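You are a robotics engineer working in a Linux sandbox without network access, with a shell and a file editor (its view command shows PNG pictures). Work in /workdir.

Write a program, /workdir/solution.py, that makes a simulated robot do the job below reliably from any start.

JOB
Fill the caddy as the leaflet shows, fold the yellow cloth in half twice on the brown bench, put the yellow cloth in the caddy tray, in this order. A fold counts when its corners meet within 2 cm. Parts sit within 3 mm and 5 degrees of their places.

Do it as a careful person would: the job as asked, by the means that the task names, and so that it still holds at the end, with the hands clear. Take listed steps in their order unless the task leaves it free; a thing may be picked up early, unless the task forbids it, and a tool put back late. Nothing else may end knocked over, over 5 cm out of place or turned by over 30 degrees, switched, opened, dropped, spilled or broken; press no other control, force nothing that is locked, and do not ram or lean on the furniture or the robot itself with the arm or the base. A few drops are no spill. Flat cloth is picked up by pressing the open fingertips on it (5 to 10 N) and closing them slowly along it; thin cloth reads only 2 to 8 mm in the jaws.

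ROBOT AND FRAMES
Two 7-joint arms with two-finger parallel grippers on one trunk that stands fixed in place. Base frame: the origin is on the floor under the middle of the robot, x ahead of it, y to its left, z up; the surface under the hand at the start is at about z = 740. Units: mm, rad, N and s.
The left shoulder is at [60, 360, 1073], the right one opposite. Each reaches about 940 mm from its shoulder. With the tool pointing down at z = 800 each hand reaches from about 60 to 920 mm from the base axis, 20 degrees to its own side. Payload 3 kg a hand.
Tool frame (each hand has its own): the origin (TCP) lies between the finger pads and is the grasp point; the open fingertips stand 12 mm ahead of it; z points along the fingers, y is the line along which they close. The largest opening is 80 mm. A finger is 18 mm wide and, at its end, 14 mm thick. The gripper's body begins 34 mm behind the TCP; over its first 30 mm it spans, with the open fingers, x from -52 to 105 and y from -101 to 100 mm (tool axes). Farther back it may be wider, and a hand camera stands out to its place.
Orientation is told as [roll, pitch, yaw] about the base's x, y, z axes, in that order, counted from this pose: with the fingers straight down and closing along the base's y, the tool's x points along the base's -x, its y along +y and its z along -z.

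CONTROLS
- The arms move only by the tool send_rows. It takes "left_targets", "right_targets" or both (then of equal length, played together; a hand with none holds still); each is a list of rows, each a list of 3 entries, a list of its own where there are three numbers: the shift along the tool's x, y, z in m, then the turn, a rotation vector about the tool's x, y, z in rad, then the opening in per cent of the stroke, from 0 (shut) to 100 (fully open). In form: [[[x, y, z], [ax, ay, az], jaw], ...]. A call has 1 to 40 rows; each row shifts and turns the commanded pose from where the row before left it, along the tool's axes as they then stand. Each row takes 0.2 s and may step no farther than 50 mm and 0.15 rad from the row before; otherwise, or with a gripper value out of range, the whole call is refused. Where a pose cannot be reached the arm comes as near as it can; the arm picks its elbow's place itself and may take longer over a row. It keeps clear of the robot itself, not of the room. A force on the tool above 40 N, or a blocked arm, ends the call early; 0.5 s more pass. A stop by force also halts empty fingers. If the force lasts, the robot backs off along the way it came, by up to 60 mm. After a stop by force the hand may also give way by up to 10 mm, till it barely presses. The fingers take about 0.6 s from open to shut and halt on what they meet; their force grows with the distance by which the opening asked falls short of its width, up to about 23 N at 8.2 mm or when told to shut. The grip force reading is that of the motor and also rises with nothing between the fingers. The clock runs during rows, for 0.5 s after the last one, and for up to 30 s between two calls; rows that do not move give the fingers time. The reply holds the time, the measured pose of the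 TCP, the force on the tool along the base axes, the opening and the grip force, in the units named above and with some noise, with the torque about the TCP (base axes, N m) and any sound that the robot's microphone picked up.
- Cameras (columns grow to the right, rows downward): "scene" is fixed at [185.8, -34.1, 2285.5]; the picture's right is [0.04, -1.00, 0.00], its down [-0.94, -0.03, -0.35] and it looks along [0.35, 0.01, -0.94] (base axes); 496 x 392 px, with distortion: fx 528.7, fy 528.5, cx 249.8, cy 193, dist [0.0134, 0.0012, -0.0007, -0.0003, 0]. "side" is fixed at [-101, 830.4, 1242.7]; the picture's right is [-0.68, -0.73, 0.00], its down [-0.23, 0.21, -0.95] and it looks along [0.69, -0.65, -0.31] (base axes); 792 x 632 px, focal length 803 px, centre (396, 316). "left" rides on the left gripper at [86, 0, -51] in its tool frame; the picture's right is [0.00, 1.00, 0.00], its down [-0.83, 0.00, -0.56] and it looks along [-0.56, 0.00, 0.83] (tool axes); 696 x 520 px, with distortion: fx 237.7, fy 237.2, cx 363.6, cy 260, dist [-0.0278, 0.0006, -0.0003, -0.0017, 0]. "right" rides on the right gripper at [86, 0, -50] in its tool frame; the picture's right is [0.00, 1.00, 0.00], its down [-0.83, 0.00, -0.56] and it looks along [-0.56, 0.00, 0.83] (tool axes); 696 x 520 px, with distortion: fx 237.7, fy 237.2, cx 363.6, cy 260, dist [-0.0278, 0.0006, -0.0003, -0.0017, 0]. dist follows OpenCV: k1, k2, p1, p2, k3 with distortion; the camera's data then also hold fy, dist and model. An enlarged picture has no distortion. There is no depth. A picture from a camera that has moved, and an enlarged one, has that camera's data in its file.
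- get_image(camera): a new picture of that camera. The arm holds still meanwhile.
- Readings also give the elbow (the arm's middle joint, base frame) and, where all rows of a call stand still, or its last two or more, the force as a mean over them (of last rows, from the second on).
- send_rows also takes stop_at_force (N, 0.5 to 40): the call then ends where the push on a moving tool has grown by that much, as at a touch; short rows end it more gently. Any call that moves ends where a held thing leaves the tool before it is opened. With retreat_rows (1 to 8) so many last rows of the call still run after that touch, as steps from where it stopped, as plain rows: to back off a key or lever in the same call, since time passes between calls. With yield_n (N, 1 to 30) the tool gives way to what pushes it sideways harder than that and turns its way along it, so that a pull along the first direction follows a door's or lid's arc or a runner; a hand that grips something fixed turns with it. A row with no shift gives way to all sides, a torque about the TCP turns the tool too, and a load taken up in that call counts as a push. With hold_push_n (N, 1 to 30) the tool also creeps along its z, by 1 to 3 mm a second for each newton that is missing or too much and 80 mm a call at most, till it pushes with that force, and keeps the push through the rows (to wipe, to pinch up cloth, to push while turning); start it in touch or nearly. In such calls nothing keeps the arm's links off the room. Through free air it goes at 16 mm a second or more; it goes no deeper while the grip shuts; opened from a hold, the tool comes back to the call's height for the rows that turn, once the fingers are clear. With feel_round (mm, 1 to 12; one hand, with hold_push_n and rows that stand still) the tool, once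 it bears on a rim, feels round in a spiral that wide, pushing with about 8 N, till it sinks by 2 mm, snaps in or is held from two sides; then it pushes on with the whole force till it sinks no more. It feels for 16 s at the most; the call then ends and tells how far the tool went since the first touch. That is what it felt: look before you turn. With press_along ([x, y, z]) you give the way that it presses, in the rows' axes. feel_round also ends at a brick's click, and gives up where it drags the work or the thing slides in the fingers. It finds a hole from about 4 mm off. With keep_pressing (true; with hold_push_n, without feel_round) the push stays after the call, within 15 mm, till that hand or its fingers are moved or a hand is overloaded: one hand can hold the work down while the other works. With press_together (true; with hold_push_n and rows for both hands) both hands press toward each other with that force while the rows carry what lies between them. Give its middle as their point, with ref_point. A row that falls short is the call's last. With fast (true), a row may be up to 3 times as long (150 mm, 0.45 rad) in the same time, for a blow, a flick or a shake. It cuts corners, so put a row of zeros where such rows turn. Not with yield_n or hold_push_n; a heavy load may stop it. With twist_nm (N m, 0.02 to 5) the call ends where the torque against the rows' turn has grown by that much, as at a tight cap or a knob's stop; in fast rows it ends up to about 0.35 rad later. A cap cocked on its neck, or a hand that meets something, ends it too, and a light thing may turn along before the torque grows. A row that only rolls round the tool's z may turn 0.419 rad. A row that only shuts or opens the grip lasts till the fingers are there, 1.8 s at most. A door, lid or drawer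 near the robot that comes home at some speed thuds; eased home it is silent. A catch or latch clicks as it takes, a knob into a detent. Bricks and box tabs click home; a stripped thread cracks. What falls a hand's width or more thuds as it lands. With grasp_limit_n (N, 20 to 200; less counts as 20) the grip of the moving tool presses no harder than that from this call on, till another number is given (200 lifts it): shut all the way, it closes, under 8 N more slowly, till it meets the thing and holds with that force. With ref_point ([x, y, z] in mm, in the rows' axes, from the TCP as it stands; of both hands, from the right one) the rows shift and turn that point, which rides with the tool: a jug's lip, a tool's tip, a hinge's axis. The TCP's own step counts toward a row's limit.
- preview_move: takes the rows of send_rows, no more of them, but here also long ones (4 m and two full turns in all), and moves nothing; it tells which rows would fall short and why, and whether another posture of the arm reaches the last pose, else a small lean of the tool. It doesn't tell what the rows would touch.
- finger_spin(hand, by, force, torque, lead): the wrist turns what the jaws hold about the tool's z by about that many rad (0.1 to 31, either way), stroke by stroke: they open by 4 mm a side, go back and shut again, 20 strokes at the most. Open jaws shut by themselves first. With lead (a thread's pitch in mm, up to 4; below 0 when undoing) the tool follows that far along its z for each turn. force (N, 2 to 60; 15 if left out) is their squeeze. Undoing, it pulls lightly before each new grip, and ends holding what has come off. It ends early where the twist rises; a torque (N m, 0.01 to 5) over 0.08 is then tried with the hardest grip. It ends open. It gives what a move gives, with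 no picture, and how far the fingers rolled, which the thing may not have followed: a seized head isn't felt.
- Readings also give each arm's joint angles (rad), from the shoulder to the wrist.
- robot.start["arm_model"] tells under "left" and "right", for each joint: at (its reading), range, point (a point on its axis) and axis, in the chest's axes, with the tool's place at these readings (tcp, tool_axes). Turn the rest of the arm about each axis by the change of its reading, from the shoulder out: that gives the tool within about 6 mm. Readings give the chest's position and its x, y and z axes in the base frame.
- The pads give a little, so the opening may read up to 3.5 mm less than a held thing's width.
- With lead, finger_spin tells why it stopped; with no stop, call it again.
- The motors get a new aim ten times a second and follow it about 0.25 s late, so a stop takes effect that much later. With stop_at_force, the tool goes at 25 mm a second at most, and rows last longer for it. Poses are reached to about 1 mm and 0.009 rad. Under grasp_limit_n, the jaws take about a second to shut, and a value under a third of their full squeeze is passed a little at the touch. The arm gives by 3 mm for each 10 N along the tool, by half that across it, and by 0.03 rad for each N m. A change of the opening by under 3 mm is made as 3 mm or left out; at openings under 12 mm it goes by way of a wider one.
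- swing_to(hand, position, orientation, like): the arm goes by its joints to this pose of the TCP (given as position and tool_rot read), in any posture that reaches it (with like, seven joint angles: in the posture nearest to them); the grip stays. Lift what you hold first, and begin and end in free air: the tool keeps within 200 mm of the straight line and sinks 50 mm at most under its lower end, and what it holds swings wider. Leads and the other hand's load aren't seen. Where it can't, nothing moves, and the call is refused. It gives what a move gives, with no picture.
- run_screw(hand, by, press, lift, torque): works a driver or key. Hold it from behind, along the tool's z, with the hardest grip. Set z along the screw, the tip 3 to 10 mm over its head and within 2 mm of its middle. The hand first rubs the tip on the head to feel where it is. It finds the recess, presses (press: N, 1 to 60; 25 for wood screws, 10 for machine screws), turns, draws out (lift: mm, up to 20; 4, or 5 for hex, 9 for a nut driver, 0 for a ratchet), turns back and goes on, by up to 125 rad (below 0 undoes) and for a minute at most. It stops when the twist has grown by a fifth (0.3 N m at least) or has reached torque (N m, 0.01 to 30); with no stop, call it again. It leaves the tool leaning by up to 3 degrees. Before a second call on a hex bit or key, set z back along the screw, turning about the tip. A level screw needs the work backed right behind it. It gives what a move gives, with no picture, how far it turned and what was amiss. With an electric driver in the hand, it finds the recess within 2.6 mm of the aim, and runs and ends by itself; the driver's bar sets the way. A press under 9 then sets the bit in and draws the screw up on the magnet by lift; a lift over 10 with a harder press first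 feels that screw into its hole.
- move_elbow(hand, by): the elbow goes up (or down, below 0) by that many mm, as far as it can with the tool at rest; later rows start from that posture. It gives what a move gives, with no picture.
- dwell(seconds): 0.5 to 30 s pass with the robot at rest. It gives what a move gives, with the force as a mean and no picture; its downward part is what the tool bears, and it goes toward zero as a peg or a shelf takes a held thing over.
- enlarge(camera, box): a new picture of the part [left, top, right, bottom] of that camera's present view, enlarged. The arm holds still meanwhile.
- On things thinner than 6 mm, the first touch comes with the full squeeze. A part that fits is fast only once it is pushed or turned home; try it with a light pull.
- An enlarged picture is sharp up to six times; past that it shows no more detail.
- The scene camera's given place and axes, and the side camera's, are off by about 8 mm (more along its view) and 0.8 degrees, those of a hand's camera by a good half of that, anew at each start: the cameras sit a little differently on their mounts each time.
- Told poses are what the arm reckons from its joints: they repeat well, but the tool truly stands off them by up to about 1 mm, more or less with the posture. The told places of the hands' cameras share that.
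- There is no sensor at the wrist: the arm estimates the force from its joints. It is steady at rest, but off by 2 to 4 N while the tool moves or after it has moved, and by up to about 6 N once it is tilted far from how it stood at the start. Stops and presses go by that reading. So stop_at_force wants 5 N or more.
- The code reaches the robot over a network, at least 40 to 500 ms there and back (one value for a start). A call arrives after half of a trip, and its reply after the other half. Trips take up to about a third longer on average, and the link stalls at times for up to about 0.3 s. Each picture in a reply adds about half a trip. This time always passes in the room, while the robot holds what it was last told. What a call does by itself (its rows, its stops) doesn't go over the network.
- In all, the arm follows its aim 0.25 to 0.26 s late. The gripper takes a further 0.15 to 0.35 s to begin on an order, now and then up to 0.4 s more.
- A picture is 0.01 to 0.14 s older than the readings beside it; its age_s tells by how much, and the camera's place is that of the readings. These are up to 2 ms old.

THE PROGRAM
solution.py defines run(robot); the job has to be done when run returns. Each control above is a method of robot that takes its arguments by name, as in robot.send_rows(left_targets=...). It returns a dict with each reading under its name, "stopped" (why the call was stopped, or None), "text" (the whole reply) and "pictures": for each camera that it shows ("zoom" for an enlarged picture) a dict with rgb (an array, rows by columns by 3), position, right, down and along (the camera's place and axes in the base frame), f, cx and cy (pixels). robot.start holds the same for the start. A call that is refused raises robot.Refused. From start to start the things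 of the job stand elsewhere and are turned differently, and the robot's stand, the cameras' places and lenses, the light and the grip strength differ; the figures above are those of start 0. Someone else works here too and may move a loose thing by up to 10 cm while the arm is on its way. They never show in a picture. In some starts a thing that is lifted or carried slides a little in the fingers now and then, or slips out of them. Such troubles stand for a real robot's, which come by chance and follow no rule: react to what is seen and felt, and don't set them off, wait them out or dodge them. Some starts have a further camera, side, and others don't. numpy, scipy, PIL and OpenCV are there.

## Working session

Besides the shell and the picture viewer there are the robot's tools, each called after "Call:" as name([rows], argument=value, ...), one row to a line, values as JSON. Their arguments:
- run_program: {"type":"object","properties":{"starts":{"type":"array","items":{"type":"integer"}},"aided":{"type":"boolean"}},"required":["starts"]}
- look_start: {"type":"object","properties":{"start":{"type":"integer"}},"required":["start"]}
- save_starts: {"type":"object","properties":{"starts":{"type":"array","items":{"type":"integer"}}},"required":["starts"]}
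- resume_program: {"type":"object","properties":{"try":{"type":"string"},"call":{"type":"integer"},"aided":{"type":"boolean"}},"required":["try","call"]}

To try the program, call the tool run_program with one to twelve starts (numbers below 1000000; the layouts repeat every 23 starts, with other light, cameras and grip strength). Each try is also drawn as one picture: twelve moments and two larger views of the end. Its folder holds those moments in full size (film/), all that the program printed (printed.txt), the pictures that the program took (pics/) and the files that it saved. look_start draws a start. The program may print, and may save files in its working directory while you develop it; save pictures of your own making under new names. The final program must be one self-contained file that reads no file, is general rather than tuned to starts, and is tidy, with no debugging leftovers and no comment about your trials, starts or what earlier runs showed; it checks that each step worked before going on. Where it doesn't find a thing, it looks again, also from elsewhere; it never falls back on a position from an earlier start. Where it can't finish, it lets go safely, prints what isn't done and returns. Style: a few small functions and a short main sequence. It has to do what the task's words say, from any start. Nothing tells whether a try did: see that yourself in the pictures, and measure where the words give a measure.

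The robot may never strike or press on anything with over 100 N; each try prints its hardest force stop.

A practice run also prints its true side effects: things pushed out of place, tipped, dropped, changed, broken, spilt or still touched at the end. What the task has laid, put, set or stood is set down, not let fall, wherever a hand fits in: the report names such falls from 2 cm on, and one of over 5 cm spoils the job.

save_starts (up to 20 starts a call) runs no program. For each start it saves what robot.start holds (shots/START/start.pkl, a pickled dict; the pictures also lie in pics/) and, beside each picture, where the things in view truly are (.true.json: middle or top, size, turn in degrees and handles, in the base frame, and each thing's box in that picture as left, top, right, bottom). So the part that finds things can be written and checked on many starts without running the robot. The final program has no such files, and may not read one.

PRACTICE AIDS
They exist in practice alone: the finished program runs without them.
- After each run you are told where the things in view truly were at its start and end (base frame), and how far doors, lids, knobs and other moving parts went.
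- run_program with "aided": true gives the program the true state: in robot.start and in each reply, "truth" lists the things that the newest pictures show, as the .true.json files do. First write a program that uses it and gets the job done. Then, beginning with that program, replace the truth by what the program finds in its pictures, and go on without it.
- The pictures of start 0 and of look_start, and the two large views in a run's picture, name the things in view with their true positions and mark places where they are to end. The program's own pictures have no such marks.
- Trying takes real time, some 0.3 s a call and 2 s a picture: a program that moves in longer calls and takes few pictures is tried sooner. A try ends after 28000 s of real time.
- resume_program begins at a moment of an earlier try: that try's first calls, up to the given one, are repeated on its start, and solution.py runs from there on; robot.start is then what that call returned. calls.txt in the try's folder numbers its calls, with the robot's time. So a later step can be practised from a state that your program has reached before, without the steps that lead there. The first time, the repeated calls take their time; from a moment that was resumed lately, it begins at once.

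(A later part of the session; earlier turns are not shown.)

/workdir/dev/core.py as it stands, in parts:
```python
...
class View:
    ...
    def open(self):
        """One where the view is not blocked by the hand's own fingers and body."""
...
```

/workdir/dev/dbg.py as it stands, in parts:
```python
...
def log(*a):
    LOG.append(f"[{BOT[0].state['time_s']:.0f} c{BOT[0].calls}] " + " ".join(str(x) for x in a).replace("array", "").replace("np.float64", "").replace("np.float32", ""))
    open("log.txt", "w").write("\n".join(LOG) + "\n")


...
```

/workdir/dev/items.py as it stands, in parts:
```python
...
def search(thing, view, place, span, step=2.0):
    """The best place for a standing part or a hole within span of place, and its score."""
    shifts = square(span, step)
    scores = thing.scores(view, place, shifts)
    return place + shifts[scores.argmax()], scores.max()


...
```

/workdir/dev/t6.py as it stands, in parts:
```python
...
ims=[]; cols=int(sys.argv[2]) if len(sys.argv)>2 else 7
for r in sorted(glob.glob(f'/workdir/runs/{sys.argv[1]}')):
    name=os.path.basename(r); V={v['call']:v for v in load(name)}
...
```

```bash
cd /workdir; cat > dev/t7.py <<'E'
import sys,glob,re
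for r in sorted(glob.glob(f'/workdir/runs/{sys.argv[1]}*')):
    out=[]; L=open(r+'/log.txt').read().split('\n')
    for l in L:
        t=l.split('] ',1)[-1]
        if t.startswith('TRY'): out.append('|'+t[4:])
        elif t.startswith('pinched') and out and out[-1].startswith('|'): out.append(re.search(r'\[.*?\]',t).group(0))
        elif t.startswith('SEEN') and not any(o.startswith('|') for o in out): out.append(t.split()[1])
        elif t.startswith('FOLD1'): out.append('F1='+t.split()[1])
        elif t.startswith('FOLD2') or t.startswith('STOWED'): out.append('\n   '+t[:110])
        elif t.startswith('TROUBLE') and not any(o.startswith('|') for o in out): out.append('T('+t[8:24]+')')
        elif t.startswith('TROUBLE') and 'pinch' not in t: out.append('T('+t[8:30]+')')
        elif t.startswith('shake'): out.append('shake')
    print(r[18:],' '.join(out))
E
python dev/t7.py 051; cd dev; python t6.py '051_start1*' 11 rows
```

```text
start1 0.24 0.36 T(the pinch did no) 0.4 0.78 0.89 0.51 F1=46.0 0.49 shake T(the pinch did no) 0.5 0.7 0.73 0.72 T(the pinch did no)
start10 0.2 0.4 0.71 0.77 0.85 0.89 0.52 F1=10.0 |40 13 0.35 10 [2.0, 2.5] |55 11 0.1 13 [2.1, 4.0] |40 7 0.0 24 [5.7, 3.3] |55 9 0.35 21 [5.1, 12.7] |47 9 0.35 13 [6.2, 3.3] |47 7 0.0 20 [3.7, 3.4] |54 11 0.35 19 [3.5, 11.4] 
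   FOLD2 0 MISS 126 rel [[26, -49], [-28, 55], [-35, 46], [36, -53]] z [741, 727, 736, 745] 
   STOWED MISS 215 rel [[-68, -28], [136, 38], [-8, 42], [-60, -52]] z [759, 773, 754, 755]
start11 0.23 shake 0.49 1.01 0.52 F1=9.0 |55 9 0.35 9 [7.3, 2.6] |47 11 0.1 5 [5.6, 4.9] |40 9 0.35 5 [7.5, 1.9] |40 7 0.1 6 [7.3, 2.4] |47 13 0.35 12 [4.9, 2.7] |55 11 0.1 10 [3.7, 2.7] |54 11 0.35 4 [6.8, 2.6] |54 11 0.35 12 [4.4, 5.4] 
   FOLD2 -1 MISS 38 rel [[-12, 5], [22, -12], [0, 2], [-8, 5]] z [744, 741, 741, 743] 
   STOWED MISS 36 rel [[-17, -11], [2, 0], [4, -1], [11, 11]] z [767, 749, 751, 753]
start18 0.22 shake 0.35 0.34 T(a hand did not g) 0.34 0.44 0.81 0.89 0.52 F1=6.0 |40 11 0.2 6 [2.8, 2.5] |55 9 0.35 26 [6.2, 2.8] |40 9 0.35 34 [3.1, 2.6] |47 9 0.35 33 [6.0, 2.3] |47 11 0.1 23 [3.8, 4.2] |55 7 0.1 11 [5.6, 2.6] |54 11 0.35 9 [3.8, 2.4] |54 11 0.35 8 [4.6, 2.5] |54 11 0.35 7 [3.6, 2.5] |54 11 0.35 6 [6.2, 2.8]
start19 0.27 shake 0.26 0.42 0.56 0.58 0.38 0.23 shake 0.22 0.27 0.59 0.89
start2 0.22 shake 0.31 0.42 0.38 0.5 0.89 0.52 F1=14.0 |47 7 0.2 14 [4.0, 2.5] |55 13 0.35 11 [6.0, 2.5] |40 13 0.35 8 [0.0, 2.5] |40 11 0.1 25 [0.0, 2.5] |47 13 0.35 33 [2.0, 4.2] |55 11 0.1 23 [3.5, 4.2] |54 11 0.35 49 [3.5, 5.0] 
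   FOLD2 14 MISS 45 rel [[-14, 11], [11, 4], [18, -20], [-14, 6]] z [741, 741, 741, 742] 
   STOWED MISS 101 rel [[45, 33], [5, -7], [-19, -45], [-32, 20]] z [759, 749, 749, 795]
start3 0.25 shake 0.44 0.85 0.89 0.52 F1=4.0 T(the crease is ou) 0.52 T(the crease is ou) 0.52 T(the crease is ou) 0.52 T(the crease is ou) 0.52 T(the crease is ou) 0.52 T(the crease is ou) 0.52 |54 11 0.35 4 T(the crease is out of r) |54 11 0.35 4 T(the crease is out of r) |54 11 0.35 4 T(the crease is out of r) |54 11 0.35 4 T(the crease is out of r)
start5 0.21 shake 0.33 0.54 0.73 T(the cloth slippe) 0.37 0.62 0.77 shake 0.43 T(the pinch did no) 0.44 T(the pinch did no) 0.44 0.76
```

```bash
cd /workdir
mkdir -p /tmp/sel; cd dev; sed -i "s#for r in sorted(glob.glob(f'/workdir/runs/{sys.argv\[1\]}')):#for r in sorted(g for a in sys.argv[1].split(',') for g in glob.glob(f'/workdir/runs/{a}')):#" t6.py; python t6.py '051_start1,051_start19,051_start5' 11 rows
```

```text
(no output)
```

View /workdir/dev/m.png

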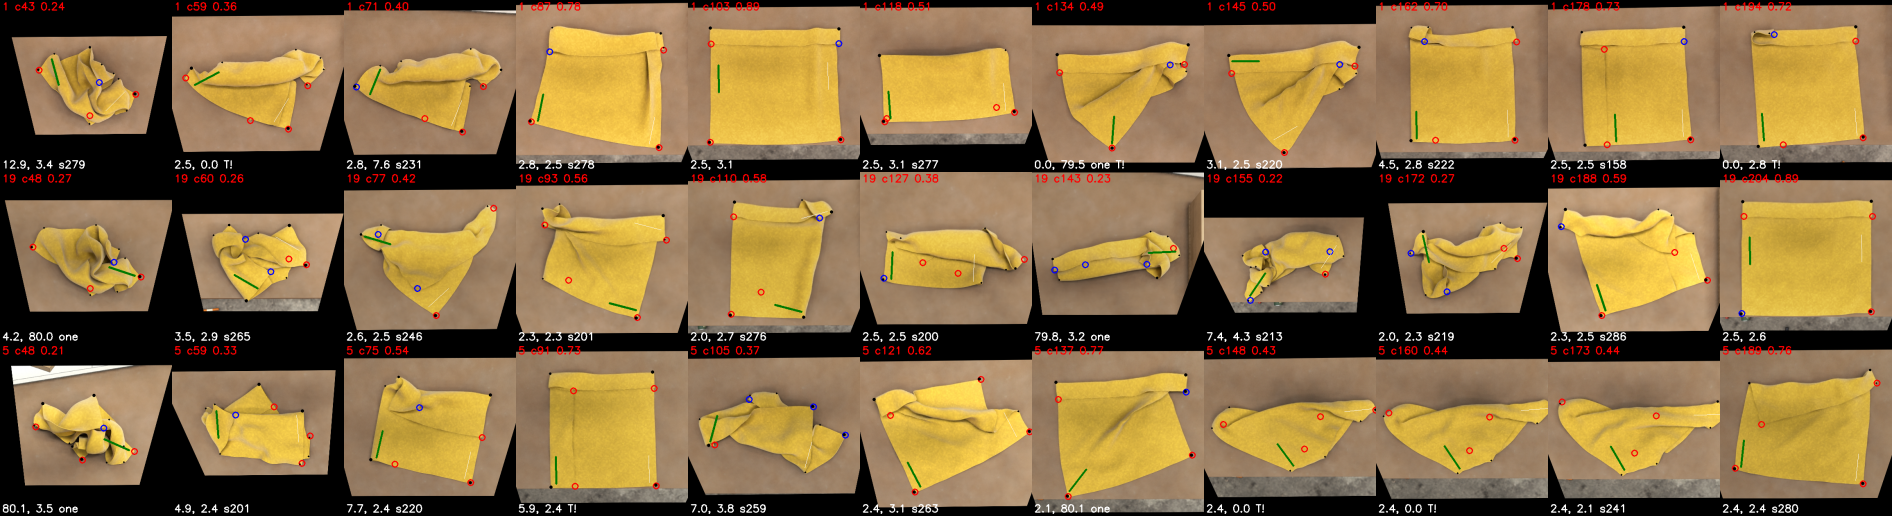

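```bash
cd /workdir; wc -l dev/*.py | tail -60; cat dev/b.sh; cat dev/core.py
```

```text
    30 dev/ba.py
    44 dev/ba2.py
    70 dev/c1.py
     9 dev/c10.py
    28 dev/c11.py
    31 dev/c12.py
    57 dev/c13.py
    70 dev/c14.py
   119 dev/c2.py
    43 dev/c3.py
   105 dev/c4.py
   123 dev/c5.py
    13 dev/c6.py
    14 dev/c7.py
    29 dev/c8.py
    40 dev/c9.py
   489 dev/cloth.py
   469 dev/cloth_035.py
   422 dev/cloth_clip.py
   310 dev/core.py
    69 dev/dbg.py
    23 dev/e1.py
    24 dev/e2.py
     6 dev/e3.py
   377 dev/fill.py
   247 dev/items.py
     9 dev/last.py
    14 dev/lv.py
     4 dev/m0.py
     8 dev/mk.py
    13 dev/mont.py
    19 dev/ov.py
    22 dev/p1.py
    34 dev/p2.py
    25 dev/quick.py
    10 dev/r1.py
    46 dev/shape.py
    17 dev/t1.py
    13 dev/t2.py
    11 dev/t3.py
    23 dev/t4.py
    14 dev/t5.py
    22 dev/t6.py
    14 dev/t7.py
    17 dev/tops.py
    27 dev/v.py
  3623 total
cd /workdir; f=""; for n in "$@"; do f="$f dev/$n.py"; done; cat $f > solution.py && python -c "import solution" && wc -l solution.py
from functools import cached_property
from itertools import islice, permutations

import cv2
import numpy as np
from scipy.ndimage import gaussian_filter1d, minimum_filter1d
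from scipy.optimize import least_squares
from scipy.spatial.transform import Rotation

HANDS = ("left", "right")
SIDE = {"left": 1, "right": -1}
DOWN = np.diag([-1.0, 1.0, -1.0])
UP = np.array([0.0, 0.0, 1.0])
LEVEL = np.eye(3)
BENCH = 740.0


class Trouble(Exception):
    """A step could not be completed."""


# ---------------------------------------------------------------- geometry

def vec(*a):
    return np.array(a, float)


def at(xy, z):
    return vec(xy[0], xy[1], z)


def norm(v):
    return np.linalg.norm(v, axis=-1)


def unit(v):
    return v / (norm(v)[..., None] + 1e-12)


def turn(rotvec):
    return Rotation.from_rotvec(rotvec).as_matrix()


def circle(n):
    a = np.arange(n) * 2 * np.pi / n
    return np.column_stack([np.cos(a), np.sin(a), 0 * a])


def grid(xs, ys):
    return np.stack(np.meshgrid(xs, ys, [0.0], indexing="ij"), -1).reshape(-1, 3)


def square(span, step):
    return grid(*[np.arange(-span, span + step / 2, step)] * 2)


def aim(yaw=0.0, tilt=0.0):
    """Tool axes with the fingers leaning forward by tilt, then turned about the vertical by yaw."""
    return turn(yaw * UP) @ turn([0, -tilt, 0]) @ DOWN


def yaw_of(hand, axes):
    """The tool's yaw, counted on the side to which this wrist can turn."""
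    middle = -0.9 * SIDE[hand]
    return (np.arctan2(-axes[0, 1], axes[1, 1]) - middle + np.pi) % (2 * np.pi) - np.pi + middle


def shoulder(hand):
    return vec(60, 360 * SIDE[hand], 1073)


def bearing(hand, point):
    d = point[:2] - shoulder(hand)[:2]
    return np.arctan2(d[1], d[0])


def spare_reach(hand, point, axes):
    """How many mm the arm could still stretch at this pose."""
    d = point - 207 * axes[:, 2] - shoulder(hand)
    along = d @ axes[:, 2]
    return 715 - np.hypot(along, np.sqrt(d @ d - along ** 2) - 88)


def within_reach(hand, position, axes):
    """The pose, drawn toward the shoulder as far as the arm needs."""
    while spare_reach(hand, position, axes) < 25:
        position = position + 10 * unit(shoulder(hand) - position + [0, 0, -200]) * [1, 1, 0.1]
    return position, axes


# Balls (x, y, z, radius) that fill a hand and its wrist, in tool axes.
HAND_BALLS = vec((0, 0, -8, 22), *[(0, y, -66, 42) for y in (-66, -33, 0, 33, 66)], (60, 0, -75, 35), (100, 0, -75, 38),
                 *[(0, 0, z, 58) for z in (-130, -180, -230)])


def room_between(one, another):
    """The distance between two hands, each given as (position, axes)."""
    a, b = (position + HAND_BALLS[:, :3] @ axes.T for position, axes in (one, another))
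    return (norm(a[:, None] - b) - HAND_BALLS[:, 3] - HAND_BALLS[:, 3:]).min()


# ---------------------------------------------------------------- cameras

def sample(image, pixels):
    """Interpolated values of an image at pixels of any shape; zero outside it."""
    flat = pixels.reshape(-1, 2)
    padded = np.zeros((len(flat) // 1000 * 1000 + 1000, 2), np.float32)
    padded[:len(flat)] = flat
    out = cv2.remap(image, padded.reshape(-1, 1000, 2), None, cv2.INTER_LINEAR)
    return out.reshape((-1,) + image.shape[2:])[:len(flat)].reshape(pixels.shape[:-1] + image.shape[2:])


class View:
    """A picture with its camera model; mount is the correction of the camera's told place."""

    def __init__(self, picture, mount=np.zeros(6), hand=None, tool=None):
        self.picture, self.hand, self.tool = picture, hand, tool
        self.rgb = picture["rgb"]
        self.focal = vec(picture["f"], picture.get("fy", picture["f"]))
        self.centre = vec(picture["cx"], picture["cy"])
        self.dist = np.asarray(picture.get("dist", np.zeros(5)), float)
        self.maps = {}
        self.remount(mount)

    def remount(self, mount):
        told = np.column_stack([self.picture[k] for k in ("right", "down", "along")])
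        self.axes = told @ turn(mount[3:])
        self.eye = self.picture["position"] + told @ mount[:3]

    def pixels(self, points):
        c = (np.asarray(points, float) - self.eye) @ self.axes
        x, y = (np.clip(c[..., k] / np.maximum(c[..., 2], 1e-3), -2.2, 2.2) for k in (0, 1))
        k1, k2, p1, p2, k3 = self.dist
        s = x * x + y * y
        g = 1 + s * (k1 + s * (k2 + s * k3))
        u = x * g + 2 * p1 * x * y + p2 * (s + 2 * x * x)
        v = y * g + p1 * (s + 2 * y * y) + 2 * p2 * x * y
        return np.stack([u, v], -1) * self.focal + self.centre

    def rays(self, pixels):
        n = (np.asarray(pixels, float).reshape(-1, 1, 2) - self.centre) / self.focal
        n = cv2.undistortPoints(n, LEVEL, self.dist)[:, 0]
        return np.column_stack([n, np.ones(len(n))]) @ self.axes.T

    def on_level(self, pixels, z):
        d = self.rays(pixels)
        return self.eye + d * ((z - self.eye[2]) / d[:, 2])[:, None]

    def shows(self, pixels):
        return sample(self.open, pixels) > 0.99

    @cached_property
    def open(self):
        """One where the view is not blocked by the hand's own fingers and body."""
        mask = np.ones(self.rgb.shape[:2], np.uint8)
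        if self.tool:
            position, axes, gap = self.tool
            finger = [(x, gap / 2 + y, z) for x in (-12, 12) for y, z in ((-2, 15), (17, 15), (-2, -12), (8, -34), (42, -34))]
            body = [(x, y, z) for x, z in ((-40, -32), (22, -32), (22, -60)) for y in (-110, 110)]
            for part in (vec(*finger), vec(*finger) * [1, -1, 1], vec(*body)):
                cv2.fillConvexPoly(mask, cv2.convexHull(self.pixels(position + part @ axes.T).astype(np.int32)), 0)
        return mask.astype(np.float32)

    @cached_property
    def soft(self):
        return cv2.GaussianBlur(self.rgb.astype(np.float32), (0, 0), 0.7)

    @cached_property
    def tint(self):
        """Colours relative to the bench's: log ratios red/green and blue/green, and log brightness."""
        px = self.pixels(grid(np.arange(540, 1000, 8), np.arange(-320, 320, 8) + np.clip(self.eye[1], -200, 200)) + BENCH * UP)
        rgb = sample(self.soft, px[self.shows(px)]) + 1
        warm = (rgb[:, 0] > 1.1 * rgb[:, 2]) & (rgb[:, 0] < 2 * rgb[:, 2])
        bench = np.median(rgb[warm], 0) if warm.sum() > 20 else vec(170, 140, 120)
        f = np.log((self.soft + 12) / (bench + 12))
        return np.stack([f[..., 0] - f[..., 1], f[..., 2] - f[..., 1], f.mean(-1)], -1).astype(np.float32)

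    def edges(self, points, across, reach, brighter=False):
        """Finds the strongest edge within reach (mm) across each point.

        Returns which were found, and for these the normal of the plane through the eye and the edge, in camera axes."""
        pixel = norm(points - self.eye)[:, None] / self.focal[0]
        t = np.linspace(-1, 1, 61) * (reach + 3 * pixel)
        px = self.pixels(points[:, None] + t[..., None] * across[:, None])
        slope = np.gradient(np.sqrt(sample(self.soft, px)), axis=1) / ((t[:, 1:2] - t[:, :1]) / pixel)[..., None]
        strength = np.maximum(slope.sum(2), 0) / 1.7 if brighter else norm(slope)
        best = np.argmax(strength * (np.abs(t) <= reach + pixel), 1)[:, None]
        peak, where = np.take_along_axis(strength, best, 1), np.take_along_axis(t, best, 1)
        weight = np.maximum(strength - 0.6 * peak, 0) * (np.abs(t - where) < 2 * pixel) + 1e-9
        ray = unit(points + across * ((t * weight).sum(1) / weight.sum(1))[:, None] - self.eye)
        found = (peak[:, 0] > 0.2) & self.shows(px[:, 10]) & self.shows(px[:, -11])
        return found, unit(across - ray * (across * ray).sum(1)[:, None])[found] @ self.axes

    def miss(self, points, planes):
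        """How far (mm) the points lie off the planes that edges gave."""
        return (((points - self.eye) @ self.axes) * planes).sum(1)


# ---------------------------------------------------------------- the robot

class Bot:
    """Absolute moves and calibrated views on top of the robot's controls."""

    def __init__(self, robot):
        self.robot = robot
        self.state = dict(robot.start)
        self.jaw = {h: min(80.0, self.gap(h)) for h in HANDS}
        self.mount = {h: np.zeros(6) for h in HANDS}
        self.first = {}
        for h in HANDS:
            picture = self.state["pictures"].get(h) or self.call("get_image", camera=h)["pictures"][h]
            self.first[h] = View(picture), self.pos(h), self.rot(h)

    def call(self, name, **args):
        reply = getattr(self.robot, name)(**args)
        self.state.update(reply)
        return reply

    def pos(self, hand):
        return vec(*self.state[hand + "_position"])

    def rot(self, hand):
        return Rotation.from_euler("xyz", self.state[hand + "_tool_rot"]).as_matrix() @ DOWN

    def gap(self, hand):
        return self.state[hand + "_finger_gap"]

    def force(self, hand):
        return vec(*self.state[hand + "_ft_force"])

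    def look(self, hand, points=None):
        """A picture of the hand's camera: whole, or enlarged to the given points."""
        if points is None:
            picture = self.call("get_image", camera=hand)["pictures"][hand]
        else:
            picture = self.call("enlarge", camera=hand, box=self.box_round(hand, points))["pictures"]["zoom"]
        return View(picture, self.mount[hand], hand, (self.pos(hand), self.rot(hand), self.gap(hand)))

    def box_round(self, hand, points):
        """The part of the hand camera's present view that holds the points, worked out from its first picture."""
        view, position, axes = self.first[hand]
        view.remount(self.mount[hand])
        size = vec(*view.rgb.shape[1::-1])
        px = np.clip(view.pixels(position + (points - self.pos(hand)) @ self.rot(hand) @ axes.T), 0, size)
        half = size / 2 * np.clip((np.ptp(px, axis=0) / size).max() * 1.1, 1 / 5, 0.9)
        middle = np.clip((px.min(0) + px.max(0)) / 2, half, size - half)
        return [int(round(v)) for v in np.r_[middle - half, middle + half]]

    def rows(self, paths, step, spin):
        """Rows for {hand: [(position, axes, opening in mm), ...]}; None keeps a value."""
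        now = {h: (self.pos(h), self.rot(h), self.jaw[h]) for h in paths}
        rows = {h: [] for h in paths}
        for k in range(max(map(len, paths.values()))):
            legs, n = {}, 1
            for h, path in paths.items():
                goal = path[min(k, len(path) - 1)]
                (p0, r0, _), now[h] = now[h], tuple(a if b is None else b for a, b in zip(now[h], goal))
                p, r, _ = now[h]
                yaw = yaw_of(h, r) - yaw_of(h, r0)
                lean = Rotation.from_matrix(r0.T @ turn(-yaw * UP) @ r).as_rotvec()
                legs[h] = p - p0, r0, yaw, lean
                n = max(n, int(np.ceil(max(norm(p - p0) / step, (abs(yaw) + norm(lean)) / spin))))
            for h, (shift, r0, yaw, lean) in legs.items():
                axes = [turn(yaw * t * UP) @ r0 @ turn(lean * t) for t in np.arange(n + 1) / n]
                rows[h] += [[(a.T @ shift / n / 1000).tolist(), Rotation.from_matrix(a.T @ b).as_rotvec().tolist(),
                             float(now[h][2]) / 0.8] for a, b in zip(axes, axes[1:])]
        return rows

    def keeps_apart(self, rows):
        """Whether the rows leave room between the hands."""
        poses = {h: (self.pos(h), self.rot(h)) for h in HANDS}
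        least = min(room_between(*poses.values()) - 2, 10)
        for step in zip(*rows.values()):
            for h, (shift, spin, _) in zip(rows, step):
                poses[h] = poses[h][0] + poses[h][1] @ shift * 1000, poses[h][1] @ turn(spin)
            if room_between(*poses.values()) < least:
                return False
        return True

    def reaches(self, paths):
        """Whether the hands could follow these paths."""
        rows = self.rows(paths, 120, 0.4)
        return self.keeps_apart(rows) and "every row is in reach" in self.robot.preview_move(
            **{h + "_targets": r[:40] for h, r in rows.items()})["text"]

    def play(self, rows, **options):
        if not self.keeps_apart(rows):
            raise Trouble("the hands would meet")
        for i in range(0, max(map(len, rows.values())), 40):
            part = {h: r[i:i + 40] for h, r in rows.items()}
            reply = self.call("send_rows", **{h + "_targets": r for h, r in part.items()}, **options)
            self.jaw.update({h: r[-1][2] * 0.8 for h, r in part.items()})
            if reply["stopped"]:
                return reply["stopped"]

    def both(self, paths, step=45.0, spin=0.145, **options):
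        """Moves the hands together; returns why the move was stopped, if it was."""
        return self.play(self.rows(paths, step, spin), **options)

    def move(self, hand, *path, **options):
        return self.both({hand: path}, **options)

    def grip(self, hand, opening, **options):
        return self.play({hand: [[[0, 0, 0], [0, 0, 0], opening / 0.8]]}, **options)

    def settle(self, hand, position, axes, within=0.4):
        """Corrects the remaining error of a pose."""
        for _ in range(3):
            if norm(self.pos(hand) - position) > within or norm((self.rot(hand) - axes).ravel()) > 0.012:
                self.move(hand, (position, axes, None), step=20)
```

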